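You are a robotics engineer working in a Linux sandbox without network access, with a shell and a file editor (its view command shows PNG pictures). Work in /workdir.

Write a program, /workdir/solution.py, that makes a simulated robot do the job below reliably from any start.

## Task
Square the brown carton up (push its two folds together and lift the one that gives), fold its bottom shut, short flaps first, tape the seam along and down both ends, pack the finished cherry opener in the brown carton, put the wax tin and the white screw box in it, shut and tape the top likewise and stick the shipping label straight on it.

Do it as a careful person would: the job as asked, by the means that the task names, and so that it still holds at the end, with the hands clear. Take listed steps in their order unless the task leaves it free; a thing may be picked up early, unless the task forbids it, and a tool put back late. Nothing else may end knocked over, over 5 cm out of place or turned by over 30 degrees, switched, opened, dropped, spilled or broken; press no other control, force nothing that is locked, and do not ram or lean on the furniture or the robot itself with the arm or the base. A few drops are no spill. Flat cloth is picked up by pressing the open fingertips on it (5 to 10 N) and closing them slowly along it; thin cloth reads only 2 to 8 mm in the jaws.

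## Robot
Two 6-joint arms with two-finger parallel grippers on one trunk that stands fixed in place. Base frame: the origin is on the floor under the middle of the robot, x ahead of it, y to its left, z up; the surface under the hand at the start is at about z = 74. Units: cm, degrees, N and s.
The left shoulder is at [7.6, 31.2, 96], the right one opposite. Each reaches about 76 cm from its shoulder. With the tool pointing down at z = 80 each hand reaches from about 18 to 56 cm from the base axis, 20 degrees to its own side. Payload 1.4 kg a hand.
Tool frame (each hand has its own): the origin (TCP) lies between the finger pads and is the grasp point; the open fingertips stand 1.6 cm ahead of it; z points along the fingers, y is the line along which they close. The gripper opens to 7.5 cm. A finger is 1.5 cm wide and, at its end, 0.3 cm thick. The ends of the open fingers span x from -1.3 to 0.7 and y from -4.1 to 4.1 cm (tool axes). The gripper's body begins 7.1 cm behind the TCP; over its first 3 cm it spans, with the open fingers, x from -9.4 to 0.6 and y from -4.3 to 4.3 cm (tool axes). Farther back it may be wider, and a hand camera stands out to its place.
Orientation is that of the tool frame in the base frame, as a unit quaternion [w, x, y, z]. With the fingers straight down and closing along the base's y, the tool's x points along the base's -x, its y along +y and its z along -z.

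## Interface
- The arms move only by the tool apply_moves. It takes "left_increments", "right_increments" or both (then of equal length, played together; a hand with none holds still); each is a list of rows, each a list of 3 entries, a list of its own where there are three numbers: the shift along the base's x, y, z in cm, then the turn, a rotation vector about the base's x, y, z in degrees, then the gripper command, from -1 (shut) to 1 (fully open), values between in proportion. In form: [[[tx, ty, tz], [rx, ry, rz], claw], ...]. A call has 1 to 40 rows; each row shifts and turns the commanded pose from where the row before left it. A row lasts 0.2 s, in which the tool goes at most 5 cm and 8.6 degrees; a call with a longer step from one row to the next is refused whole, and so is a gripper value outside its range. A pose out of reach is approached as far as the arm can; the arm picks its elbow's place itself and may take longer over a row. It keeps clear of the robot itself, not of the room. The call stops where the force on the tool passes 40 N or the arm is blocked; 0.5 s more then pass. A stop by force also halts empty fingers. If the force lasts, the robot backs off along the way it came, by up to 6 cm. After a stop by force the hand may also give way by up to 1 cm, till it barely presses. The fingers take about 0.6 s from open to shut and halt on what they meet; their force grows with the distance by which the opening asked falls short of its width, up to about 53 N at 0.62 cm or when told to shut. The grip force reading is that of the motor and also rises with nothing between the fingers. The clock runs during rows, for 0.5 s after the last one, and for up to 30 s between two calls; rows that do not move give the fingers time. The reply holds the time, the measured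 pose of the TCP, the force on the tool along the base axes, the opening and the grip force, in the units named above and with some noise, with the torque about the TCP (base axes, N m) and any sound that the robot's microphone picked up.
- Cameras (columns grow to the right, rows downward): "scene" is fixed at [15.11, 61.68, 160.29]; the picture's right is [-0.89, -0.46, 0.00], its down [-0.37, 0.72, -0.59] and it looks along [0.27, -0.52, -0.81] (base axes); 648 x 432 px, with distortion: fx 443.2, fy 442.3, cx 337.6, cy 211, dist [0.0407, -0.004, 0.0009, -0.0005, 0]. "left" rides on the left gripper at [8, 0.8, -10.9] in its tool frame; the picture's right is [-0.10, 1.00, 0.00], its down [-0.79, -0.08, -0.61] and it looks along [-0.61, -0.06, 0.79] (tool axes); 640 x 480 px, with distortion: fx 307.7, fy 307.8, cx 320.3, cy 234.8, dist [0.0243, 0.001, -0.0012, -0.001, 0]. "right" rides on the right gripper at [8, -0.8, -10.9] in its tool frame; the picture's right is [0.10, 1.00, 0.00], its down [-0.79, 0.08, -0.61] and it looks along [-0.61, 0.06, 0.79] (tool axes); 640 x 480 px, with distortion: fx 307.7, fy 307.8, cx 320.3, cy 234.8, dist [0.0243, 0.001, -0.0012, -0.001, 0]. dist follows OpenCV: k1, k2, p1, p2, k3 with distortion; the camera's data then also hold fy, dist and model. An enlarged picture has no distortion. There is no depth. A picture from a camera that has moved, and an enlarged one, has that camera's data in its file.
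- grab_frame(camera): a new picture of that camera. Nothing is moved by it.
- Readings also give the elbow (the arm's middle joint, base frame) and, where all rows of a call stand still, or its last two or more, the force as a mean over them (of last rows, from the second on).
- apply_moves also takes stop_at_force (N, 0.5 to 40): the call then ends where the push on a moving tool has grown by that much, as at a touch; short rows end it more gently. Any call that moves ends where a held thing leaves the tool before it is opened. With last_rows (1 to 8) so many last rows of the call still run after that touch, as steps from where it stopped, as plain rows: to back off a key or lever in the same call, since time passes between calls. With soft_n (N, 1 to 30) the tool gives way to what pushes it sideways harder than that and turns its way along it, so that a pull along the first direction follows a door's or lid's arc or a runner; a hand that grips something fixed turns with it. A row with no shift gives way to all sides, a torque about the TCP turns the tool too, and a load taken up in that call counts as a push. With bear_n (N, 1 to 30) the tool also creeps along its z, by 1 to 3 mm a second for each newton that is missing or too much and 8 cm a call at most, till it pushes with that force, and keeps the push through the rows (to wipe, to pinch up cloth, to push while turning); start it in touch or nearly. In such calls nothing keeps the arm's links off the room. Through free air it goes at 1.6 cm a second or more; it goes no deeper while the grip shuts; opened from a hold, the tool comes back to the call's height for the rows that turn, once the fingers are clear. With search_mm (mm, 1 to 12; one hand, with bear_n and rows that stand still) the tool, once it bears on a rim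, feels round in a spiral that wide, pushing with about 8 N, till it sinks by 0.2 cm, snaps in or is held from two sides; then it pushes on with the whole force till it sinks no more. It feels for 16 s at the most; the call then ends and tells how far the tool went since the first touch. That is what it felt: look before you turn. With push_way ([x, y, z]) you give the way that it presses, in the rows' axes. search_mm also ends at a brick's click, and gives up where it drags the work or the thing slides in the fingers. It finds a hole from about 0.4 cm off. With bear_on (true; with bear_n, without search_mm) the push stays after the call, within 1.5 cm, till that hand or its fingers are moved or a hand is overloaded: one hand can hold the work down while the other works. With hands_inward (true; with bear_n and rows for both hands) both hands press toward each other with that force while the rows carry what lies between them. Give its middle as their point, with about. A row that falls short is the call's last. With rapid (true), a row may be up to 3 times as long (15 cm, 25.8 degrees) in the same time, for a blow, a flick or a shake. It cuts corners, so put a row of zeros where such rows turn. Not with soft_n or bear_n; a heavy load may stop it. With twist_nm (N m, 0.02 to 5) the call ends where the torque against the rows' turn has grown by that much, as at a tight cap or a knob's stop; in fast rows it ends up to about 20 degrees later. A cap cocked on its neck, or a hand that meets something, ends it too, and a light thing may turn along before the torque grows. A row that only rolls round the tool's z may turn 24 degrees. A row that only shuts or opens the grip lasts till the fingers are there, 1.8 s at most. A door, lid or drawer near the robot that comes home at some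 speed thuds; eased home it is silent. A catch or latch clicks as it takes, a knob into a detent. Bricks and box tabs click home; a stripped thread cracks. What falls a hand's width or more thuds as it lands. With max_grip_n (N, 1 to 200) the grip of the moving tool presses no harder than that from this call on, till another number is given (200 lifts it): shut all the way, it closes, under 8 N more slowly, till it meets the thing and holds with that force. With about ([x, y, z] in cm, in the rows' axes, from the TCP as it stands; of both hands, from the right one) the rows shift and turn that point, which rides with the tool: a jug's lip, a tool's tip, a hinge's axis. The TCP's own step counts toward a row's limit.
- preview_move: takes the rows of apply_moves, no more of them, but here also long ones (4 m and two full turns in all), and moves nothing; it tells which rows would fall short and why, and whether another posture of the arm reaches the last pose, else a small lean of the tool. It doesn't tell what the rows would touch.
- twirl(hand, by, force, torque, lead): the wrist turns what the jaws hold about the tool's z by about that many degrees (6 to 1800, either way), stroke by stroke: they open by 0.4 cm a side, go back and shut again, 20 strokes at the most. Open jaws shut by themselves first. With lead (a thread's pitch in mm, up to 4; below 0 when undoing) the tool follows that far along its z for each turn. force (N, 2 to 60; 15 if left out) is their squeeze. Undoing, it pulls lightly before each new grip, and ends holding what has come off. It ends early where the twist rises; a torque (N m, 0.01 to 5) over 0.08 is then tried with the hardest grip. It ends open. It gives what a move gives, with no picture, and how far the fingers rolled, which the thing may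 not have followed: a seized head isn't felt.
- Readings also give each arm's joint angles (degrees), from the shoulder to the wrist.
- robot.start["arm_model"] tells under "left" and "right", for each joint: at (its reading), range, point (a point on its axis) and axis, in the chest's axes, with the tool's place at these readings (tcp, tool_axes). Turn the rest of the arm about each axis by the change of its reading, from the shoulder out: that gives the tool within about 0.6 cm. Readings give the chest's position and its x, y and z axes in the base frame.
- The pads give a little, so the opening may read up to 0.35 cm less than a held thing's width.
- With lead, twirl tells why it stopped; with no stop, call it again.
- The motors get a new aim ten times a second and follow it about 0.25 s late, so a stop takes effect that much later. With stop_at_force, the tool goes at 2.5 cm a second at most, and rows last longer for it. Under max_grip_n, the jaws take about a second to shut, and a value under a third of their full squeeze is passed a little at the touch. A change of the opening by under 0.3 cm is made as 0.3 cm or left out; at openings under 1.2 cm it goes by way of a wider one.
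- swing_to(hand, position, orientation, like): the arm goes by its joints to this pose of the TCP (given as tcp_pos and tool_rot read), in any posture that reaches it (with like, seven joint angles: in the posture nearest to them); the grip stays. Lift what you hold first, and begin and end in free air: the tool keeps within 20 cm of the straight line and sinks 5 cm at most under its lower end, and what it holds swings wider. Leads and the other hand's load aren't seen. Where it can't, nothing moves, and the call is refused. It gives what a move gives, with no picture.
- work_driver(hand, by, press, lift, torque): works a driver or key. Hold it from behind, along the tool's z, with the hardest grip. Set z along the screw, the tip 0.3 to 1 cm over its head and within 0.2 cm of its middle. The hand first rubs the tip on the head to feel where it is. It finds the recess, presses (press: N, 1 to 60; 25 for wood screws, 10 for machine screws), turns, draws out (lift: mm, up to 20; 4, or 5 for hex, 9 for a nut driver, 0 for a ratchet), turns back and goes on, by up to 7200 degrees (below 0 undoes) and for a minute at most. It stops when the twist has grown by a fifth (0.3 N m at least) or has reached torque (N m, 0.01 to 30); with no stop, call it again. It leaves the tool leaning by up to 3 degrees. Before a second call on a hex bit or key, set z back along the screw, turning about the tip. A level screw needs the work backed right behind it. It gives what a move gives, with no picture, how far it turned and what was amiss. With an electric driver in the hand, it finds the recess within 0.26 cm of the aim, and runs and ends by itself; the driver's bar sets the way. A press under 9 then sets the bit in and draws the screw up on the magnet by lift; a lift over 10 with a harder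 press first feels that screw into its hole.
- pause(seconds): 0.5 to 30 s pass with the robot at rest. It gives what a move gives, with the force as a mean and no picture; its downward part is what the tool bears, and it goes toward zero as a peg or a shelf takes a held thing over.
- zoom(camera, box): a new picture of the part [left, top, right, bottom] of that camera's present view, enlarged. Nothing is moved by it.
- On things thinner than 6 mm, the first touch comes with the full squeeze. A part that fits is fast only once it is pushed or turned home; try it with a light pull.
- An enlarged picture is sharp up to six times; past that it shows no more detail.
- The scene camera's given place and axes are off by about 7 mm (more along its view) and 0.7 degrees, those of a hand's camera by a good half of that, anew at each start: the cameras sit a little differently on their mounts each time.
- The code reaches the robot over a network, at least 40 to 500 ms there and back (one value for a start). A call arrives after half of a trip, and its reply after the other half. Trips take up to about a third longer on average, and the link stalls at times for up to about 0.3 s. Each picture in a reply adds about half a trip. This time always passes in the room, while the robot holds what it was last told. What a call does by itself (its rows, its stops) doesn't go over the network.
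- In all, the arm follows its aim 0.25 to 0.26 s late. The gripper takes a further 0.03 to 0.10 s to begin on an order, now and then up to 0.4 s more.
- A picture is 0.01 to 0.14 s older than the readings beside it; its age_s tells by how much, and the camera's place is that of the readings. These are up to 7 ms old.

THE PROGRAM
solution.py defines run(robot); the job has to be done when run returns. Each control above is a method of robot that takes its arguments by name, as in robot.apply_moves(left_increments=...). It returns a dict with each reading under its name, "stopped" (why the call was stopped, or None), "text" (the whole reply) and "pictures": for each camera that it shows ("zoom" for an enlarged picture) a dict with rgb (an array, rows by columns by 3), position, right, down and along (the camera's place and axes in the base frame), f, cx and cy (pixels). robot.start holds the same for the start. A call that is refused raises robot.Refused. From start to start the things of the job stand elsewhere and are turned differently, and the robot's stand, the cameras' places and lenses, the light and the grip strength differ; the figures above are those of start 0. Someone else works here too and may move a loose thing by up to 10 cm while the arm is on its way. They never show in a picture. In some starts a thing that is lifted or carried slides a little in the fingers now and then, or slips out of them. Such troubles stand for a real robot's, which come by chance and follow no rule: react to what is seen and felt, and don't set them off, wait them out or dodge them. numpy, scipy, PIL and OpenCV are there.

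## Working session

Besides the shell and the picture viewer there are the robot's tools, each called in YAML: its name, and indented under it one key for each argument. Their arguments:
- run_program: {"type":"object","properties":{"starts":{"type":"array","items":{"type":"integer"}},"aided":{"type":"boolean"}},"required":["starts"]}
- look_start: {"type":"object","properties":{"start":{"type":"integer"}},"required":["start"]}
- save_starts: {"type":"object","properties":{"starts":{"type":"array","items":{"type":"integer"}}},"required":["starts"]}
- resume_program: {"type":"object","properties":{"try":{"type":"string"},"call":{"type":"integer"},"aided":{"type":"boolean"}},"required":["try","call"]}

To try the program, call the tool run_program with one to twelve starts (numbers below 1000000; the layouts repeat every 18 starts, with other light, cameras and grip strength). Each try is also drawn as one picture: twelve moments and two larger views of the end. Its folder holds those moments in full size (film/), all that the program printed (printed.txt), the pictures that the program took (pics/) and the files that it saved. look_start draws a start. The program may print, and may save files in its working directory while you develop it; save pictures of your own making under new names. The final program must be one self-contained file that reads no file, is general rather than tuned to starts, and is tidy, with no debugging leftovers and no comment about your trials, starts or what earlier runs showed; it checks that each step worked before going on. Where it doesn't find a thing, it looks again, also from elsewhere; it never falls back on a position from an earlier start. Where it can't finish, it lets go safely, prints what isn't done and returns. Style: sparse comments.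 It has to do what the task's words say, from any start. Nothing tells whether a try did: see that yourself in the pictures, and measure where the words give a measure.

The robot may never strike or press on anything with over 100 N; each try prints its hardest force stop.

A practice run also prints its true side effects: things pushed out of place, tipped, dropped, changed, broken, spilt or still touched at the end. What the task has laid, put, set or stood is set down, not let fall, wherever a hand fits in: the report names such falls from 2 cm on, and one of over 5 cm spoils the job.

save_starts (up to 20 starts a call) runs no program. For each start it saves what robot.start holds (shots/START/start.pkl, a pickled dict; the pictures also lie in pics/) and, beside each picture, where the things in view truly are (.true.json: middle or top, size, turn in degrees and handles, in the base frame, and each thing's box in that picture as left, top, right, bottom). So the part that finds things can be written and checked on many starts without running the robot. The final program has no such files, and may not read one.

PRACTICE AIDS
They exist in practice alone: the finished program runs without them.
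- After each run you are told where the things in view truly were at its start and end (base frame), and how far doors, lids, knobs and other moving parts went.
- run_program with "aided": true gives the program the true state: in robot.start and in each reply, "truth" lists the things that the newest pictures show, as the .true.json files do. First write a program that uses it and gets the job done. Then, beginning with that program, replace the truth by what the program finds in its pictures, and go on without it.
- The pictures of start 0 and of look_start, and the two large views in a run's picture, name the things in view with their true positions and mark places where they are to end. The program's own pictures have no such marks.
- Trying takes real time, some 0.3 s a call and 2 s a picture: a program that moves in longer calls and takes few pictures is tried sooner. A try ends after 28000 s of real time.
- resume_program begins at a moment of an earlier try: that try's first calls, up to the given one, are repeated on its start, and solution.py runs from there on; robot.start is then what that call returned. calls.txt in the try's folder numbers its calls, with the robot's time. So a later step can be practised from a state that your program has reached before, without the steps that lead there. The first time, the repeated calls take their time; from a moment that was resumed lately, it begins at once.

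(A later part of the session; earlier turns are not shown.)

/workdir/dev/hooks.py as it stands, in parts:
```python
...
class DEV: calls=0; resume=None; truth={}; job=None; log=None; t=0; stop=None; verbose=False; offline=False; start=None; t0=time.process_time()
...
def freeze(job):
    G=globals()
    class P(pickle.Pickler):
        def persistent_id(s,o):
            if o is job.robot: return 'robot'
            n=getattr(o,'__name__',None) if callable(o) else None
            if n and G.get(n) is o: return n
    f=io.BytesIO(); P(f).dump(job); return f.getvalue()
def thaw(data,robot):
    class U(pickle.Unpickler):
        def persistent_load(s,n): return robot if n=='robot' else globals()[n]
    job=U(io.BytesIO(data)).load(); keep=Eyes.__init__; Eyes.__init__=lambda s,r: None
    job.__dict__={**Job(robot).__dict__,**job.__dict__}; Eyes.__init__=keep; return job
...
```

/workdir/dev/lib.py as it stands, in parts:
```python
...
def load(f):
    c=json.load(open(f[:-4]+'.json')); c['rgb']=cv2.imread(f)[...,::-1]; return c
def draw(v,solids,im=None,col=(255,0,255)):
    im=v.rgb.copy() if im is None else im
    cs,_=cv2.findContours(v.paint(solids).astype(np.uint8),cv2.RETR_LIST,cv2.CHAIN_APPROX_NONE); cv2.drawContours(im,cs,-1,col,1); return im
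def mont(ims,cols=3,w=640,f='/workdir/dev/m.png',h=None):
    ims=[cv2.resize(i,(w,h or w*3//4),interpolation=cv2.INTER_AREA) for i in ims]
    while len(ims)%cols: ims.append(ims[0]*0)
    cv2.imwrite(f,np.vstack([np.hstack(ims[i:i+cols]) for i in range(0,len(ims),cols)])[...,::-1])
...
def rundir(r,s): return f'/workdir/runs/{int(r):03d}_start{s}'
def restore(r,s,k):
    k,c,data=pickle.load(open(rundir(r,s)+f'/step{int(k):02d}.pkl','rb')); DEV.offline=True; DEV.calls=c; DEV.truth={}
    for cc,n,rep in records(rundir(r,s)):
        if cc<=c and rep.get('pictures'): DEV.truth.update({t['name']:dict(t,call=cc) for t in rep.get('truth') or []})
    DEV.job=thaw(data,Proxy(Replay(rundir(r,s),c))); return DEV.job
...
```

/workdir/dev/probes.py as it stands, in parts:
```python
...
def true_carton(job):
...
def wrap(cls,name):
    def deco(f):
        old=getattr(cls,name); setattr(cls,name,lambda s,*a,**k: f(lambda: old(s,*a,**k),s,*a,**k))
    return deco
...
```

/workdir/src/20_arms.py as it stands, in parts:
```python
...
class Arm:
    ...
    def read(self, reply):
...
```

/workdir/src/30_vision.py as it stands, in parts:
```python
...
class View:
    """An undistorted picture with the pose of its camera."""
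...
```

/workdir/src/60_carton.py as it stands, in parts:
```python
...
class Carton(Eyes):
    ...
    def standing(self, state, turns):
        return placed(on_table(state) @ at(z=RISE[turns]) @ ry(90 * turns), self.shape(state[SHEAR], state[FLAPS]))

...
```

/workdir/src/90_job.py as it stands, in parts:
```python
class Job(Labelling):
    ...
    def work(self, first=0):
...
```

```bash
cd /workdir; dev/pr - '!!|^==|Stopped|Error|label|packed|strip|^#'
```

```text
--- 083_start0
== 0 look round #0 t0 cpu0
== 1 square the carton up #36 t63 cpu6
#40 see k0 [45.4 -11.4 -0.1] 3 0 0 0 0 d [-0. -0.1 -0.1] m0.95/5 | e [-0.1 -0.1 -0.4] 2 0 0 0 ? tilt 0
#52 see k0 [36.9 -13.2 -0.7] 3 0 0 0 0 d [-0.1 0.2 -0.7] m0.99/2 | e [-0.2 0.1 -0.5] 2 0 0 0 ? tilt 0
#67 see k0 [37.2 -14.3 -2.8] 91 0 -1 -1 0 d [0.2 -1. -2.1] m0.90/5 | e [0. 0.1 -0.3] 92 0 0 0 0 tilt 0
== 2 turn its bottom up #67 t139 cpu10
#71 see k0 [37.2 -14.4 -2.8] 91 0 -1 -1 0 d [-0.1 -0. 0. ] m0.89/1 | e [-0. 0.1 -0.3] 92 0 0 0 0 tilt 0
#81 see k0 [40.3 -5.8 0.4] 90 0 -1 -1 0 d [0.3 0.2 0.4] m0.87/1 | e [-0.1 0.3 0.1] 90 0 2 0 0 tilt 0
#92 see k1 [39.8 -6.2 -0.9] 91 0 -1 -2 -1 d [-0.2 -0.2 -0.9] m0.99/1 | e [0. 0.2 -0.1] 91 0 1 0 0 tilt 90
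== 3 fold the bottom's short flaps #92 t203 cpu14
#96 see k1 [39.8 -6.3 -0.9] 91 0 -1 -2 -1 d [-0. -0. -0.1] m0.95/1 | e [0. 0.2 -0.1] 91 0 1 0 0 tilt 90
#106 see k1 [37.7 -3.2 1.6] 88 0 -1 -2 -1 d [0.7 -0.2 1.6] m0.95/1 | e [0.1 0.2 0.1] 89 0 1 0 0 tilt 90
#118 see k1 [38. -3. 0.9] 91 0 92 -1 92 d [0.3 0.1 -0.7] m0.78/4 | e [0.3 0.3 -0.6] 89 0 98 0 97 tilt 90
== 4 fold the bottom's long flaps #118 t258 cpu16
#122 see k1 [38. -3. 0.8] 90 0 92 1 92 d [0. 0. -0.1] m0.86/5 | e [0.3 0.4 -0.7] 89 0 98 0 97 tilt 90
#126 confirm [-0.7 0.5 -0.5 1.2] 0.84
#135 see k1 [38.3 -3.3 -1.7] 90 0 92 54 93 d [0.3 -0.3 -2.5] m0.69/3 | e [0.2 0.2 -0.3] 88 0 98 53 97 tilt 90
#148 see k1 [38.1 -2.8 -2.5] 89 52 92 53 93 d [-0.1 0.4 -0.8] m0.76/3 | e [0.2 0.5 -0.6] 88 53 98 53 97 tilt 90
== 5 tape the bottom #148 t327 cpu19
#156 see k1 [38.1 -3. -2.9] 88 53 92 53 93 d [0. -0.1 -0.4] m0.86/3 | e [0.3 0.4 -1. ] 88 53 98 53 97 tilt 90
#156 tape _________ _________
#165 see k1 [35.5 -0.2 1.1] 88 52 92 53 93 d [0.5 -0.2 1.1] m0.85/1 | e [0.1 0.3 -0.4] 88 53 98 53 96 tilt 90
#167 locate gun -0.0,-0.5,-1
#173 picked gun r t9 y0 w2.19 0 0 2 [-0. 0. -1.2]
#177 load r [-0.2 0.7 -0.3] [-0.2 1.9 -0.9] m1.01 roller [1.5 8.1 26.6] e [0.4 0.6 0.7]
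#188 see k1 [35.7 -0.3 1.2] 88 52 92 53 93 d [0.2 -0.1 0.1] m0.90/1 | e [0.2 0.2 -0.3] 88 53 98 53 96 tilt 90
#192 load l [0.1 -0.2 -1. ] [0.2 -1.9 0.8] m0.57 roller [0.3 19.1 3.8] e [-0.2 0.4 -0.2]
#211 rip, rip send<move<rips<<lambda>
#216 snap send<move<lay_strip<<lambda>
#216 strip left RRRR.R.RRRR
#219 load l [0.8 -0.4 -0.4] [0.4 -2.9 1.2] m0.82 roller [-15.2 6.7 5.3] e [0.3 -0.3 0.1]
#229 see k1 [34.1 0.1 1.1] 88 90 90 90 90 d [-1.5 0.4 -0.1] m0.92/1 | e [-1.4 0.6 -0.4] 88 90 98 90 ? tilt 90
#233 load r [0. -0.2 -0.2] [0.3 -3.1 -0.6] m0.62 roller [2.3 -19.9 3.8] e [0.2 -0.2 -0.1]
#244 rip, rip send<move<rips<<lambda>
#247 rip, rip send<move<rips<<lambda>
#258 snap send<move<lay_strip<<lambda>
#258 strip right ...R.R..RRRRRRR
#261 load r [0.4 -0.5 -0.3] [0.1 -2.5 0.1] m1.03 roller [-22.8 2.1 5.7] e [0.6 0.8 -0.4]
#271 load l [-0.6 -0.1 -0.8] [1.2 -2.9 0.9] m0.67 roller [2.5 4.6 27.2] e [0.5 0. -0.3]
#291 see k1 [36.1 -0.2 1. ] 88 90 90 90 90 d [1.9 -0.4 -0. ] m0.65/81 | e [0.3 0.2 -0.5] 88 90 98 90 96 tilt 90
#291 tape TTTTTTTTT TTTTTTTTT
== 6 turn the carton upright #291 t634 cpu35
#295 see k1 [36.3 0.1 1.6] 88 0 -1 0 -1 d [0.2 0.3 0.5] m0.69/1 | e [0.5 0.6 0.1] 88 0 0 2 0 tilt 90
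#306 see k1 [39.9 -6.1 1.7] 88 -1 -1 0 -1 d [-0.1 -0.1 1.7] m0.89/1 | e [0.2 0.3 0.2] 88 0 0 1 0 tilt 90
#316 see k0 [40.3 -5.9 -0.3] 88 -1 -1 0 -1 d [0.3 0.1 -0.3] m0.85/1 | e [-0. 0.2 -0.1] 88 0 0 1 0 tilt 0
#327 see k-1 [40.4 -5.4 -0.3] 88 0 -1 0 -1 d [0.2 0.5 -0.3] m0.63/27 | e [0.3 0.3 -0.1] 88 0 0 1 1 tilt 90
== 7 pack the opener #327 t721 cpu42
#331 see k-1 [40.3 -5.3 -0.6] 88 0 0 1 -1 d [-0.2 0.1 -0.3] m0.71/1 | e [0.1 0.4 -0.4] 88 0 0 1 1 tilt 90
#341 see k-1 [37.4 -2.8 -1. ] 88 0 0 1 -1 d [0.4 0.2 -1. ] m0.94/1 | e [0.1 0.3 -0.8] 88 0 1 1 2 tilt 90
#343 locate opener 0.3,0.5,-1
#345 locate opener 0.2,0.5,-1
#351 picked opener l t0 y-0 w3.8 0 0 4 [-0.4 -0. -1.6]
#353 see k-1 [37.4 -2.8 -1.3] 88 0 0 2 -1 d [0. -0. -0.3] m0.97/1 | e [0.1 0.3 -1.1] 88 0 1 1 2 tilt 90
#354 load l [0.4 -0. 0.5] [0.1 0.7 0.2] m0.84
#371 packed [0. 0. 0.7] -90 [0.2 -0.7 2.8] yaw 92 tilt 0 age 0
== 8 put the tin in #372 t797 cpu45
#374 locate tin 0.2,-0.5,0
#376 locate tin 0.5,-0.9,0
#381 picked tin l t48 y-0 w4.85 -2 0 2 [-0.4 0.1 -1.3]
#383 see k-1 [37.2 -2.7 -0.9] 88 0 0 2 -1 d [-0.2 0.1 0.4] m0.98/1 | e [-0.1 0.5 -0.7] 88 -1 1 1 2 tilt 90
#385 stopped in row 5 (left hand): the held thing left the tool; the comman send<travel<lower_in<pack
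#385 !! stopped in row 5 (left hand): the held thing left the tool; the commanded pose is now the measured one travel<lower_in<pack
#392 locate tin False
#394 locate tin False
#396 locate tin False
#398 locate tin -0.0,0.3,0
#400 locate tin -0.2,0.0,0
#405 picked tin r t40 y48 w4.85 -1 -1 1 [-0.4 -0.2 -1.1]
#407 see k-1 [37.6 -2.7 -0.5] 88 0 0 2 -1 d [0.4 0. 0.4] m0.91/1 | e [0.3 0.5 -0.3] 88 -1 1 1 2 tilt 90
#422 packed [0.5 10.5 2.6] 0 [0.2 10. 4.1] yaw -37 tilt 180 age 0
== 9 put the screw box in #423 t880 cpu48
#426 locate box -0.0,0.6,-0
#428 locate box 0.4,1.3,3
#430 locate box 0.4,1.2,2
#434 picked box l t48 y-104 w5.82 -2 0 2 [-0.3 0.1 -1.3]
#442 locate box -0.1,0.5,-1
#445 picked box l t20 y-90 w5.45 0 0 2 [-0. -0.1 -0.7]
#447 see k-1 [37.3 -2.9 -1.3] 88 0 0 2 0 d [-0.3 -0.2 -0.8] m0.98/1 | e [-0. 0.3 -1.1] 88 -1 1 1 2 tilt 90
#461 packed [-0.5 -2.5 2.6] 0 [0.3 -2.4 3.6] yaw -178 tilt 0 age 0
== 10 fold the top's short flaps #462 t960 cpu52
#466 see k-1 [37.4 -2.7 -1. ] 88 -1 0 2 0 d [0.1 0.1 0.3] m0.92/1 | e [0.1 0.5 -0.8] 88 -1 1 1 2 tilt 90
#476 see k-1 [37.5 -0.2 -1.1] 88 0 0 2 0 d [0.5 -0.2 -1.1] m0.94/1 | e [0.2 0.4 -0.9] 88 -1 1 1 2 tilt 90
#488 see k-1 [37.5 -0.2 -1.2] 88 0 92 2 92 d [0. -0. -0.1] m0.91/4 | e [0.2 0.3 -1. ] 88 -1 86 1 96 tilt 90
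== 11 fold the top's long flaps #488 t1016 cpu54
#492 see k-1 [37.5 -0.2 -0.8] 88 -1 92 2 92 d [-0. 0. 0.4] m0.93/5 | e [0.2 0.3 -0.6] 88 -1 86 1 96 tilt 90
#505 see k-1 [37.4 -0.1 -0.5] 88 51 92 2 92 d [-0.1 0.1 0.3] m0.76/3 | e [-0. 0.5 -0.3] 89 53 88 1 96 tilt 90
#511 REACH send<move<crease<fold_long_flaps
#511 !! a pose was out of reach move<crease<fold_long_flaps
#520 see k-1 [37.3 -0.5 -0.5] 89 52 92 48 92 d [-0. -0.4 0. ] m0.86/5 | e [-0.2 0.1 -0.3] 89 53 88 47 96 tilt 90
== 12 tape the top #520 t1077 cpu57
#528 see k-1 [37.5 -0.3 -0.7] 89 52 92 49 92 d [0.1 0.1 -0.2] m0.95/3 | e [-0. 0.3 -0.5] 89 53 88 47 96 tilt 90
#528 tape _________ _________
#538 see k-1 [41.9 2.1 4.2] 89 52 92 49 92 d [-0.1 0.1 -0.8] m0.99/1 | e [0. 0.5 -0.8] 89 53 88 47 96 tilt 90
#540 locate gun -0.0,-0.5,-1
#545 picked gun r t0 y0 w2.19 0 0 2 [-0.3 0.3 -0.9]
#548 load r [-0.6 1. -0.4] [-0.2 3.4 -1.8] m0.94 roller [-4.1 6.2 32.5] e [0.9 -0.3 1.4]
#558 see k-1 [41.7 1.6 3.8] 88 52 92 49 92 d [-0.2 -0.5 -0.4] m0.97/1 | e [-0.2 0. -1.2] 89 53 88 47 96 tilt 90
#562 load l [0.1 0. -0.7] [-0.3 1.1 -0.5] m0.59 roller [-0.9 19.4 4.3] e [-0.1 0.2 -0.1]
#577 rip, rip send<move<rips<<lambda>
#583 snap send<move<lay_strip<<lambda>
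#583 strip left RRRR.RRRRR
#586 load l [-0.2 -0.6 -0.6] [0.2 -3.3 2.8] m0.72 roller [-13.1 7.8 14.9] e [0.4 -0.6 0.1]
#596 see k-1 [38.9 1.8 13.7] 89 90 90 90 90 d [-2.7 0.2 10. ] m0.66/27 | e [-2.9 0.2 8.8] 89 90 90 90 96 tilt 90
#600 load r [0. -0.3 -0. ] [-0. -2.6 -0.7] m0.57 roller [0.3 -20.2 3.9] e [-0.2 -0.3 -0.1]
#606 stopped in row 11 (right hand): the arm was blocked; the commanded pos snap send<move<rips<<lambda>
#606 strip right R
#606 !! stopped in row 11 (right hand): the arm was blocked; the commanded pose is now the measured one move<rips<lay_strip<tape_seam
#614 see k-1 [41.8 2. 3.8] 89 90 90 90 90 d [2.9 0.2 -9.9] m0.93/1 | e [-0. 0.4 -1.2] 89 90 90 90 96 tilt 90
#618 load r [-0. 0.1 -0.5] [1.2 -1.5 -0.1] m0.72 roller [0.6 -18.7 4. ] e [-0.2 -0.1 -0.1]
#637 snap send<move<lay_strip<<lambda>
#637 strip right RRRRRRRRR
#640 load r [0.1 -0.2 -0. ] [0. -0.4 0.3] m1.00 roller [-23.2 -0.1 12.9] e [0.3 -0.1 -0. ]
#650 load l [-0.3 -0. -0.7] [1.5 -1.8 0.6] m0.68 roller [-4.5 5.7 35.7] e [0.2 -0. -0.2]
#670 see k-1 [42. 1.9 3.8] 88 90 90 90 90 d [0.2 -0. -0. ] m0.73/3 | e [0.1 0.3 -0.6] 89 90 91 90 96 tilt 90
#670 tape TTTTTTTTT TTTTTTTTT
== 13 stick the label on #670 t1366 cpu67
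#674 see k-1 [42. 2. 3.5] 88 90 90 90 90 d [0. 0. -0.3] m0.68/1 | e [0.1 0.3 -0.9] 89 90 91 90 96 tilt 90
#676 locate label 0.1,-0.2,-1
#685 load r [-0.3 0.3 0.2] [-0.1 -1. -0.7] m1.03
#708 label True m0.87 [3.9 -0.2 0. ] 0.0 0
== end #708 t1441 cpu68
--- 083_start1
== 0 look round #0 t0 cpu0
== 1 square the carton up #36 t70 cpu6
#40 see k0 [29.2 -3.6 6. ] 2 0 0 0 0 d [-0.1 -0. -0.3] m1.01/5 | e [-0.1 -0. -0.3] 2 0 0 0 ? tilt 0
#52 see k0 [30.7 0.4 1.2] 2 0 0 0 0 d [-0.3 -0. 1.2] m1.06/2 | e [-0.4 0.1 0.1] 2 0 0 0 0 tilt 0
#67 see k0 [30.7 -2. -0.3] 87 0 0 -1 0 d [0.1 -1.2 -1.4] m0.92/5 | e [0.2 -0.1 0.4] 88 ? 0 0 0 tilt 0
== 2 turn its bottom up #67 t149 cpu10
#71 see k0 [30.6 -1.9 -0.2] 88 0 0 -1 0 d [-0. 0. 0.1] m0.89/1 | e [0.2 -0. 0.5] 88 ? 0 0 0 tilt 0
#80 see k0 [31.3 -1.4 -0.1] 88 0 0 -1 0 d [0.3 -0.4 -0.1] m0.86/1 | e [0.4 -0.1 -0. ] 88 0 0 0 0 tilt 0
#91 see k1 [33.8 0. -0.3] 89 1 0 -1 0 d [-0.2 0. -0.3] m0.90/1 | e [0.3 0.2 0.3] 89 0 0 0 0 tilt 90
== 3 fold the bottom's short flaps #91 t215 cpu14
#95 see k1 [33.6 -0.1 -0.4] 89 1 0 -1 0 d [-0.2 -0.1 -0.1] m0.86/1 | e [0.1 0.1 0.2] 89 0 0 0 0 tilt 90
#107 see k1 [34.2 -0.1 -0.2] 90 1 92 0 92 d [0.6 -0.1 0.2] m0.86/4 | e [0.5 0. -0.2] 89 0 97 0 96 tilt 90
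== 4 fold the bottom's long flaps #107 t253 cpu15
#111 see k1 [34.2 -0.2 -0.4] 89 58 92 0 92 d [0. -0. -0.2] m0.82/5 | e [0.6 0. -0.4] 89 0 97 0 96 tilt 90
#115 confirm [-0.1 0.2 2. -0.3] 0.52
#127 see k1 [34.2 -0.2 -0.4] 89 58 92 52 92 d [0. 0. 0.] m0.55/486 | e [-0.8 0.4 4.8] 88 1 97 53 96 tilt 90
#127 !! the carton was not found see_carton<fold_long_flaps
#134 see k1 [35.5 -0.8 -5.1] 90 2 92 53 92 d [1.2 -0.6 -4.7] m0.72/5 | e [0.5 -0.2 0.1] 88 1 97 53 96 tilt 90
#138 confirm [-0.4 0.8 0.3 2.1] 0.89
#147 see k1 [35.4 -0.1 -8.1] 88 55 92 52 92 d [-0.1 0.7 -3. ] m0.84/3 | e [0.2 0. 0.6] 88 53 97 53 96 tilt 90
== 5 tape the bottom #147 t382 cpu61
#155 see k1 [35.5 0. -8.2] 89 53 92 52 92 d [0.2 0.1 -0.1] m0.92/3 | e [0.4 0.1 0.5] 88 53 97 53 96 tilt 90
#155 tape _________ _________
#157 locate gun 0.2,-0.3,0
#163 picked gun r t18 y0 w2.19 1 0 3 [0. -0. -1.3]
#168 load r [-0.5 0.2 -0.2] [0.1 0.6 0.2] m0.77 roller [1.3 9. 16.5] e [0.1 -0.2 -0.3]
#177 see k1 [35.5 0.1 -8.7] 88 53 92 52 92 d [-0. 0.1 -0.5] m0.80/1 | e [0.3 0.2 -0. ] 88 53 97 53 96 tilt 90
#181 load l [0.3 -0.3 -0.9] [0.5 -0.8 0.9] m0.63 roller [-0.8 19. 3.6] e [0. 0.2 -0.2]
#201 snap send<move<lay_strip<<lambda>
#201 strip left RRRRRRRRR
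#204 load l [0.2 0. -0.3] [0.1 -2.8 0.8] m0.74 roller [-19.6 2.6 5.8] e [0.7 -0.4 0. ]
#214 see k1 [35.7 -0. -7.8] 88 90 90 90 90 d [0.2 -0.1 1. ] m0.98/1 | e [0.6 0.1 0.9] 88 90 97 90 ? tilt 90
#218 load r [0. -0.3 -0.3] [0.7 -1.8 -0.6] m0.67 roller [-0.6 -19.2 4.5] e [0.3 -0.3 -0.3]
#236 snap send<move<lay_strip<<lambda>
#236 strip right RRRRRRRRR
#239 load r [-0.2 0.3 -0.2] [0.8 -1.7 -0.3] m1.00 roller [-15.3 0.2 5.7] e [0.1 -0.2 0.1]
#250 load l [0.2 0. -0.4] [-0.2 1. -0.1] m0.63 roller [1.1 7. 29.3] e [0.6 0.9 -0.2]
#274 see k1 [35.8 -0.2 -8.5] 89 90 90 90 90 d [0.1 -0.2 -0.7] m0.97/3 | e [0.5 -0. 0.2] 88 90 97 90 96 tilt 90
#274 tape TTTTTTTTT TTTTTTTTT
== 6 turn the carton upright #274 t645 cpu72
#278 see k1 [35.8 -0.1 -8.4] 89 0 0 0 0 d [-0. 0.1 0.1] m0.95/1 | e [0.5 0. 0.3] 88 0 1 2 0 tilt 90
#289 see k1 [34.2 -0.2 0.9] 89 0 1 0 1 d [0.2 -0.2 0.9] m0.93/1 | e [0.1 0. 0.4] 88 1 1 1 0 tilt 90
#300 see k0 [29.2 -1. -0.1] 88 0 1 0 1 d [0.2 -0. -0.1] m0.88/1 | e [0.1 0.1 0.6] 88 ? 1 1 0 tilt 0
#311 see k-1 [34.4 0.4 -2.3] 87 0 1 1 1 d [0.4 0.4 -2.3] m0.86/1 | e [0.1 0.2 -0.5] 88 1 1 1 0 tilt 90
== 7 pack the opener #311 t738 cpu80
#315 see k-1 [34.4 0.4 -2.1] 87 0 1 2 1 d [0. -0.1 0.2] m0.90/1 | e [0.1 0.1 -0.3] 88 1 1 1 0 tilt 90
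#317 locate opener -0.1,0.4,1
#319 locate opener -0.7,0.3,1
#325 picked opener l t24 y0 w3.78 1 0 2 [-0.3 0. -1.3]
#333 locate opener -0.4,0.4,0
#339 picked opener l t12 y-0 w3.78 0 1 2 [-0.2 0. -1. ]
#346 locate opener -0.5,0.5,0
#352 picked opener l t12 y0 w3.78 1 0 3 [-0.2 -0.1 -1. ]
#354 see k-1 [34.2 0.4 -1.5] 88 0 1 2 1 d [-0.2 0.1 0.6] m0.93/1 | e [-0.1 0.2 0.3] 88 1 1 1 0 tilt 90
#355 load l [0.1 0.1 0.7] [-0.1 0.3 0.3] m0.85
#369 packed [0. 0. 0.7] -90 [0.2 -1. 2.8] yaw 91 tilt 0 age 0
== 8 put the tin in #370 t827 cpu84
#372 locate tin -0.1,-0.5,0
#374 locate tin 0.1,-0.3,0
#378 picked tin l t48 y76 w4.86 1 1 -1 [-0.2 -0.1 -0.6]
#385 locate tin 0.0,-0.3,0
#389 picked tin l t10 y-21 w4.83 0 0 0 [-0.2 -0.1 -0.4]
#391 see k-1 [34.2 0.2 -1.8] 87 0 1 2 1 d [0. -0.3 -0.3] m0.95/1 | e [-0.1 0. -0. ] 88 -1 1 1 0 tilt 90
#403 packed [0.5 -2.5 2.6] 0 [0.1 -2.1 3.7] yaw 105 tilt 0 age 0
== 9 put the screw box in #404 t893 cpu86
#406 locate box 0.3,0.3,0
#408 locate box 0.1,0.2,-1
#412 picked box l t0 y69 w6.48 0 0 1 [-0.2 -0.2 -0.7]
#415 stopped in row 8 (left hand): the held thing left the tool; the comman send<move<put<take_up
#415 !! stopped in row 8 (left hand): the held thing left the tool; the commanded pose is now the measured one move<put<take_up<pack
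#421 see k-1 [34.3 0.3 -1.7] 87 0 1 2 1 d [0. 0.2 0.1] m0.98/1 | e [-0. 0.2 0.1] 88 -1 1 1 0 tilt 90
#429 !! the box caught on the carton lower_in<pack
#434 see k-1 [34.2 0.3 -1.6] 88 1 1 2 1 d [-0.1 -0. 0.1] m0.95/1 | e [-0.1 0.2 0.2] 88 -1 0 1 0 tilt 90
#442 !! the box caught on the carton lower_in<pack
#447 see k-1 [34.4 0.1 -1.8] 88 1 1 2 1 d [0.2 -0.2 -0.2] m0.96/1 | e [0.1 -0. -0. ] 88 -1 -1 1 0 tilt 90
#454 !! the box caught on the carton lower_in<pack
#459 see k-1 [34.3 0.1 -1.8] 88 1 1 2 1 d [-0.1 0. 0. ] m0.97/1 | e [0. 0. -0.] 88 -1 -1 1 0 tilt 90
#465 !! the box caught on the carton lower_in<pack
--- 083_start5
== 0 look round #0 t0 cpu0
== 1 square the carton up #36 t65 cpu5
#40 see k0 [45.6 3.4 -2.9] 2 0 0 0 0 d [-0. 0.1 0.1] m0.96/5 | e [-0. 0.1 -0. ] 2 0 0 0 0 tilt 0
#52 see k0 [37. 3.5 -0.2] 2 0 0 0 0 d [-0. 0.1 -0.2] m0.97/2 | e [-0.4 0. -0.7] 2 0 0 0 0 tilt 0
#67 see k0 [36.8 -1.4 -2.2] 91 0 0 -1 0 d [-0.3 -0.7 -2. ] m0.80/5 | e [-0.1 0.1 0.2] 92 0 0 0 0 tilt 0
== 2 turn its bottom up #67 t142 cpu9
#71 see k0 [36.8 -1.2 -2.1] 92 0 0 -1 0 d [0. 0.2 0.2] m0.74/1 | e [-0.1 0.3 0.3] 92 0 0 0 0 tilt 0
#75 confirm [0.3 -1.1 -0.4 -4.9] 0.73
#81 see k1 [36.9 -1.1 -1.1] 90 1 -1 -2 0 d [0.1 0. -1.1] m0.85/1 | e [-0. 0.2 -0.5] 90 0 0 0 0 tilt 90
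== 3 fold the bottom's short flaps #81 t176 cpu11
#85 see k1 [36.9 -1.3 -1.4] 90 1 -1 -2 0 d [0. -0.2 -0.2] m0.94/1 | e [-0. -0. -0.7] 90 0 0 0 0 tilt 90
#97 see k1 [37.3 -1.2 -0.8] 90 2 92 -3 92 d [0.4 0.1 0.6] m0.92/4 | e [0.3 0.2 -0.1] 90 0 97 0 96 tilt 90
== 4 fold the bottom's long flaps #97 t212 cpu12
#101 see k1 [36.9 -1.2 -0.7] 91 4 92 -4 92 d [-0.4 0. 0.1] m0.88/5 | e [-0.1 0.2 -0. ] 90 0 97 0 96 tilt 90
#114 see k1 [36.6 -1.3 -3.7] 89 4 92 53 92 d [-0.3 -0.1 -3.1] m0.82/3 | e [0.3 0.1 -0.8] 89 0 97 53 96 tilt 90
#126 see k-1 [36.1 -0.7 -7.5] 92 63 92 53 92 d [-0.5 0.7 -3.7] m0.77/81 | e [16.7 -2.1 0.1] 88 53 97 53 96 tilt 90
== 5 tape the bottom #126 t284 cpu22
#134 see k-1 [36.1 -0.7 -8.1] 91 90 90 90 90 d [0.1 -0.1 -0.6] m0.81/3 | e [16.8 -2.1 -0.5] 88 53 97 53 96 tilt 90
#134 tape _________ _________
#143 see k-1 [41.3 4.1 0.9] 90 90 90 90 90 d [0.3 0.1 0.9] m0.58/27 | e [17.1 0.6 -0.8] 89 53 97 53 96 tilt 90
#145 locate gun 0.1,-0.3,0
#149 picked gun r t0 y0 w2.18 0 0 3 [-0.5 0.1 -0.6]
#153 load r [-0.6 -0.1 0.3] [0.3 -0.7 0.5] m1.00 roller [-0.2 8. 35.4] e [0.9 -0.4 -0.3]
#162 see k-1 [40.8 4.4 1.9] 91 90 90 90 90 d [-0.5 0.3 1. ] m0.90/1 | e [16.6 1. 0.3] 89 53 97 53 96 tilt 90
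#166 load l [0.1 -0.7 -1.3] [0.3 -0.7 -0.6] m0.50 roller [-0.5 18.1 2.9] e [-0.1 -0.5 0.6]
#171 stopped in row 13 (right hand): the force on the tool passed its limit send<move<lay_strip<<lambda>
#171 strip left
#171 !! stopped in row 13 (right hand): the force on the tool passed its limit at 45 N (the readings are from after the stop); the commanded pose is now the measured one move<lay_strip<tape_seam
#180 see k-1 [33.9 -5. 0.7] 91 90 90 90 90 d [-6.9 -9.4 -1.2] m0.67/108 | e [16.3 4.2 -2. ] 88 52 96 53 96 tilt 90
#184 load l [-0.1 0.2 -0.4] [-0.6 -0.7 1.5] m0.61 roller [6.3 28.7 3. ] e [-0.3 0.4 0.5]
#189 stopped in row 11 (right hand): the force on the tool passed its limit send<move<lay_strip<<lambda>
#189 strip left
#189 !! stopped in row 11 (right hand): the force on the tool passed its limit at 41 N (the readings are from after the stop); the commanded pose is now the measured one move<lay_strip<tape_seam
#195 see k-1 [29.4 -12.4 -19.4] 94 90 90 90 90 d [-4.5 -7.4 -20.2] m0.80/34 | e [16. -5.3 -0.2] 88 49 96 53 96 tilt 90
#199 load l [0.3 -0.2 0.3] [-0.6 -0. -0.2] m0.60 roller [-4.4 26.1 3.1] e [-0.2 -0. 0.4]
#204 stopped in row 9 (right hand): the force on the tool passed its limit send<move<lay_strip<<lambda>
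#204 strip left
#204 !! stopped in row 9 (right hand): the force on the tool passed its limit at 46 N (the readings are from after the stop); the commanded pose is now the measured one move<lay_strip<tape_seam
#211 see k-1 [25.4 -12.5 -13.3] 94 90 90 90 90 d [-4. -0.1 6.1] m0.60/27 | e [15.1 -4.3 0.6] 88 53 96 62 96 tilt 76
#215 load l [-0. -0.2 0.1] [1.4 -0.5 -0. ] m0.57 roller [5.8 19.8 3.3] e [-0.1 -0.1 0.5]
#220 REACH send<move<lay_strip<<lambda>
#220 strip left
#220 !! a pose was out of reach move<lay_strip<tape_seam
#221 REACH send<move<back_off<<lambda>
#223 REACH send<move<back_off<<lambda>
#225 REACH send<travel<look<see_carton
#225 strip left
#225 !! a pose was out of reach travel<look<see_carton<lay_strip<tape_seam
#234 see k-1 [25.4 -12.5 -13.3] 94 90 90 90 90 d [0. 0. 0.] m0.61/162 | e [15.6 -2.8 -13.8] 88 43 96 53 96 tilt 87
#234 strip left
#234 !! the carton was not found see_carton<lay_strip<tape_seam
--- 083_start7
== 0 look round #0 t0 cpu0
== 1 square the carton up #36 t67 cpu6
#40 see k0 [33.1 -6.1 -0.3] 1 0 0 0 0 d [-0. -0. -0.1] m0.97/5 | e [-0. -0. -0.1] 2 0 0 0 ? tilt 0
#52 see k0 [33.1 -2.9 -0.5] 1 0 0 0 0 d [0.1 0.2 -0.5] m1.00/2 | e [-0.3 0.1 -0.2] 2 0 0 0 0 tilt 0
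#68 see k0 [33.4 -7.5 -2.1] 86 0 -1 0 0 d [0.2 -1.4 -1.6] m0.90/5 | e [0.1 -0.2 -0.1] 86 1 0 0 0 tilt 0
== 2 turn its bottom up #68 t147 cpu9
#72 see k0 [33.4 -7.5 -2.2] 86 0 -1 -1 0 d [0. -0. -0.1] m0.89/1 | e [0.1 -0.2 -0.2] 86 1 0 0 0 tilt 0
#81 see k0 [33.4 -2.7 -0.3] 86 0 -1 -1 0 d [0.4 -0.7 -0.3] m0.79/1 | e [-0.1 0.1 -0.6] 86 1 0 0 0 tilt 0
#85 confirm [-0. -0.8 0.5 -4.6] 0.74
#91 see k1 [33.8 0.1 -1.5] 90 1 -1 -1 0 d [-0.2 0.1 -1.5] m0.88/1 | e [0.3 0.1 -0.7] 91 1 0 0 0 tilt 90
== 3 fold the bottom's short flaps #91 t201 cpu14
#95 see k1 [33.5 0.1 -1.2] 91 1 -1 -1 0 d [-0.3 -0. 0.3] m0.82/1 | e [-0. 0. -0.4] 91 1 0 0 0 tilt 90
#104 see k1 [37.2 -0.1 -0.6] 89 1 -1 -1 0 d [0.2 -0.1 -0.6] m0.90/1 | e [-0. -0.1 -0.9] 89 1 0 0 0 tilt 90
#116 see k1 [37.7 -0.1 -0.4] 91 1 92 -1 92 d [0.5 -0. 0.2] m0.72/4 | e [0.5 -0.1 -0.7] 89 1 97 0 97 tilt 90
== 4 fold the bottom's long flaps #116 t260 cpu16
#120 see k1 [37.8 -0.1 -0.9] 91 2 92 0 92 d [0.1 0. -0.5] m0.68/135 | e [0.6 -0.1 -1.2] 89 1 97 0 97 tilt 90
#134 see k1 [36. -0.8 -3.7] 89 2 92 43 93 d [-1.9 -0.7 -2.8] m0.73/3 | e [0.2 -0.2 -0. ] 88 1 97 43 96 tilt 90
#147 see k1 [35. -0.1 -6.1] 89 56 92 43 93 d [-0.9 0.8 -2.3] m0.72/3 | e [0.5 -0.2 0.6] 88 53 97 43 96 tilt 90
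== 5 tape the bottom #147 t340 cpu27
#155 see k1 [34.8 0.2 -7.3] 89 50 92 45 93 d [-0.2 0.2 -1.2] m0.78/3 | e [0.3 0. -0.7] 88 53 97 43 96 tilt 90
#155 tape _________ _________
#157 locate gun -0.2,-0.6,0
#161 picked gun r t6 y0 w2.18 1 0 2 [-0.3 0. -0.4]
#164 load r [-0.8 0. -0.2] [0.1 1.5 1. ] m0.80 roller [3.3 11. 29.6] e [0.9 -0.2 -0.7]
#173 see k1 [34.6 0.2 -6.5] 88 50 92 44 93 d [-0.2 0. 0.8] m0.75/13 | e [0. 0. 0.1] 88 53 97 43 96 tilt 90
#177 load l [-0.3 -0.5 -2.3] [0.4 -2.8 0.9] m0.61 roller [-0.6 19.3 3.8] e [0.2 -0. 0.2]
#196 snap send<move<lay_strip<<lambda>
#196 strip left RRRRRRRRR
#199 load l [0.5 -0.8 -0.2] [-0.3 -5.7 2.1] m0.79 roller [-15.6 -0.3 5.1] e [0.9 -1.3 0.1]
#208 see k1 [36.9 -0.3 -4.7] 88 90 90 90 90 d [2.3 -0.5 1.8] m0.89/1 | e [0.9 -0. 0.1] 88 90 97 90 ? tilt 90
#212 load r [-0.1 -0. -0. ] [0.6 -5.7 0.4] m0.64 roller [-1.7 -18.4 4.3] e [0.6 -0.5 -0.3]
#232 snap send<move<lay_strip<<lambda>
#232 strip right RRRRRRRRR
#235 load r [0.5 -1. -0.2] [0.1 -2.7 1.5] m1.03 roller [-18.9 1.7 5.9] e [0.7 0.5 -0.3]
#245 load l [-0.8 -0.2 -0.3] [-0. -1.5 1.4] m0.73 roller [-2. 6.4 22.4] e [0.9 0.2 -0.1]
#266 see k1 [36.7 -0.4 -5.9] 89 90 90 90 90 d [-0.2 -0.1 -1.1] m0.87/3 | e [0.5 -0. -1. ] 88 90 97 90 96 tilt 90
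#266 tape TTTTTTTTT TTTTT_TTT
#266 !! the seam is not taped all along tape_seam
#277 see k1 [36.6 -0.4 -5.5] 89 90 90 90 90 d [-0. 0. 0.4] m0.87/3 | e [0.4 0. -0.6] 88 90 97 90 96 tilt 90
#277 tape TTTTTTTTT TTTTTTTTT
#285 see k1 [36.7 -0.4 -6. ] 89 90 90 90 90 d [0.1 -0. -0.5] m0.88/3 | e [0.5 -0. -1.1] 88 90 97 90 96 tilt 90
#285 tape TTTTTTTTT TTTTTTTTT
== 6 turn the carton upright #285 t598 cpu37
#289 see k1 [36.7 -0.5 -5.9] 89 0 0 0 0 d [0. -0.1 0. ] m0.86/1 | e [0.5 -0.1 -1.1] 88 1 1 ? 0 tilt 90
#299 see k1 [34.1 -0.1 1.7] 88 0 1 0 0 d [0.1 -0.1 1.7] m0.80/1 | e [0. 0. 0.2] 88 1 1 0 0 tilt 90
#309 see k0 [32.2 -0.9 -0.4] 88 0 1 0 0 d [-0.3 0.1 -0.4] m0.91/1 | e [-0.1 0.1 -0.1] 88 ? 1 0 0 tilt 0
#319 see k-1 [37.4 0.3 -2.1] 88 -1 1 1 0 d [0.4 0.3 -2.1] m0.85/1 | e [0.3 0.1 -0.7] 88 1 1 0 1 tilt 90
== 7 pack the opener #319 t687 cpu42
#323 see k-1 [37.5 0.3 -1.4] 88 0 1 1 1 d [0.1 -0. 0.7] m0.79/1 | e [0.4 0.1 -0. ] 88 1 1 0 1 tilt 90
#325 locate opener -0.4,-0.3,-0
#325 !! the left hand has no room to work choose<pick<take_up<pack
#332 see k-1 [37.3 0.3 -2. ] 87 -1 1 2 1 d [-0.2 0. -0.5] m0.93/1 | e [0.2 0.1 -0.5] 88 1 1 0 1 tilt 90
#334 locate opener -0.2,-0.2,-0
#334 !! the left hand has no room to work choose<pick<take_up<pack
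#341 see k-1 [37.2 0.2 -1.9] 87 -1 1 2 1 d [-0.1 -0.1 0. ] m0.88/1 | e [0.1 -0. -0.5] 88 1 1 0 1 tilt 90
#343 locate opener -0.1,-0.2,-0
#343 !! the left hand has no room to work choose<pick<take_up<pack
#350 see k-1 [37.1 0.2 -2.1] 87 -1 1 3 1 d [-0.1 0. -0.2] m0.89/1 | e [0. -0. -0.7] 88 1 1 0 1 tilt 90
#352 locate opener -0.8,-0.4,1
#352 !! the left hand has no room to work choose<pick<take_up<pack
#359 see k-1 [37.2 0.5 -0.6] 87 -1 1 3 1 d [0.1 0.3 1.5] m0.76/1 | e [0.1 0.3 0.8] 88 1 1 0 1 tilt 90
#361 locate opener -0.3,-0.2,-0
#361 !! the left hand has no room to work choose<pick<take_up<pack
```

```bash
cd /workdir && df -h /tmp /workdir | cat; free -g | head -2; cat > dev/harvest.py <<'E'
"""harvest.py RUN START : replays a run and saves every see_carton / confirm call as a case in /tmp/cases"""
exec(open('/workdir/dev/lib.py').read())
r,s=map(int,sys.argv[1:3]); os.makedirs('/tmp/cases',exist_ok=True); say=lambda *a: None; V=[]
@wrap(Job,'snap')
def _(go,j,a): V.append(go()); V[-1].call=DEV.calls; return V[-1]
def save(kind,j,data,views,doubts):
    if views: pickle.dump(dict(job=data,views=[dict(v.__dict__,arm=v.arm.name) for v in views],doubts=doubts,truth=true_carton(thaw(data,None)),arms=[(a.raw,a.opening) for a in j.arms]),open(f'/tmp/cases/{kind}_{r}_{s}_{views[-1].call:03d}.pkl','wb'))
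@wrap(Job,'see_carton')
def _(go,j,*doubts,glances=()):
    V.clear(); data=freeze(j)
    try: return go()
    finally: save('see',j,data,list(glances)+V[:2],doubts)
@wrap(Job,'confirm_carton')
def _(go,j):
    V.clear(); data=freeze(j)
    try: return go()
    finally: save('con',j,data,V[:2],())
for k in range(1,14):
    if os.path.exists(rundir(r,s)+f'/step{k:02d}.pkl'):
        j=restore(r,s,k); DEV.stop=k+1
        try: j.work(k)
        except SystemExit: pass
E
(dev/py dev/harvest.py 83 0; dev/py dev/harvest.py 83 5) & (dev/py dev/harvest.py 83 1;  dev/py dev/harvest.py 83 7); wait; ls /tmp/cases | wc -l; du -sh /tmp/cases runs
```

```text
Filesystem      Size  Used Avail Use% Mounted on
/dev/vda        252G  4.1G   78G   6% /
/dev/vda        252G  4.1G   78G   6% /
               total        used        free      shared  buff/cache   available
Mem:               3           0           3           0           0           3
Stopped: the carton was not found. Not done: tape the bottom; turn the carton upright; pack the opener; put the tin in; put the screw box in; fold the top's short flaps; fold the top's long flaps; tape the top; stick the label on.
157
479M	/tmp/cases
2.2G	runs
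```

```bash
cd /workdir && cat > dev/cases.py <<'E'
exec(open('/workdir/dev/lib.py').read())
DEV.offline=True
def case(f):
    if '/' not in f: f=f'/tmp/cases/see_{f}.pkl'
    C=pickle.load(open(f,'rb')); j=DEV.job=thaw(C['job'],None); V=[]
    for a,(raw,o) in zip(j.arms,C['arms']): a.raw,a.opening=raw,o
    for d in C['views']: v=View.__new__(View); v.__dict__=dict(d,arm=getattr(j,d['arm'])); V.append(v)
    return j,V,C['doubts'],C['truth']
E
cat > dev/t2.py <<'E'
exec(open('/workdir/dev/cases.py').read())
ims=[]
for f in ('83_1_111','83_5_126','83_0_596','83_0_229','83_7_120'):
    j,V,D,T=case(f); x=j.state.copy(); x[4:]=np.nan_to_num(T[0][4:],nan=90)
    for v in V: ims.append(draw(v,j.standing(x,j.turns)))
mont(ims,3,520)
E
dev/py dev/t2.py
```

```text
(no output)
```

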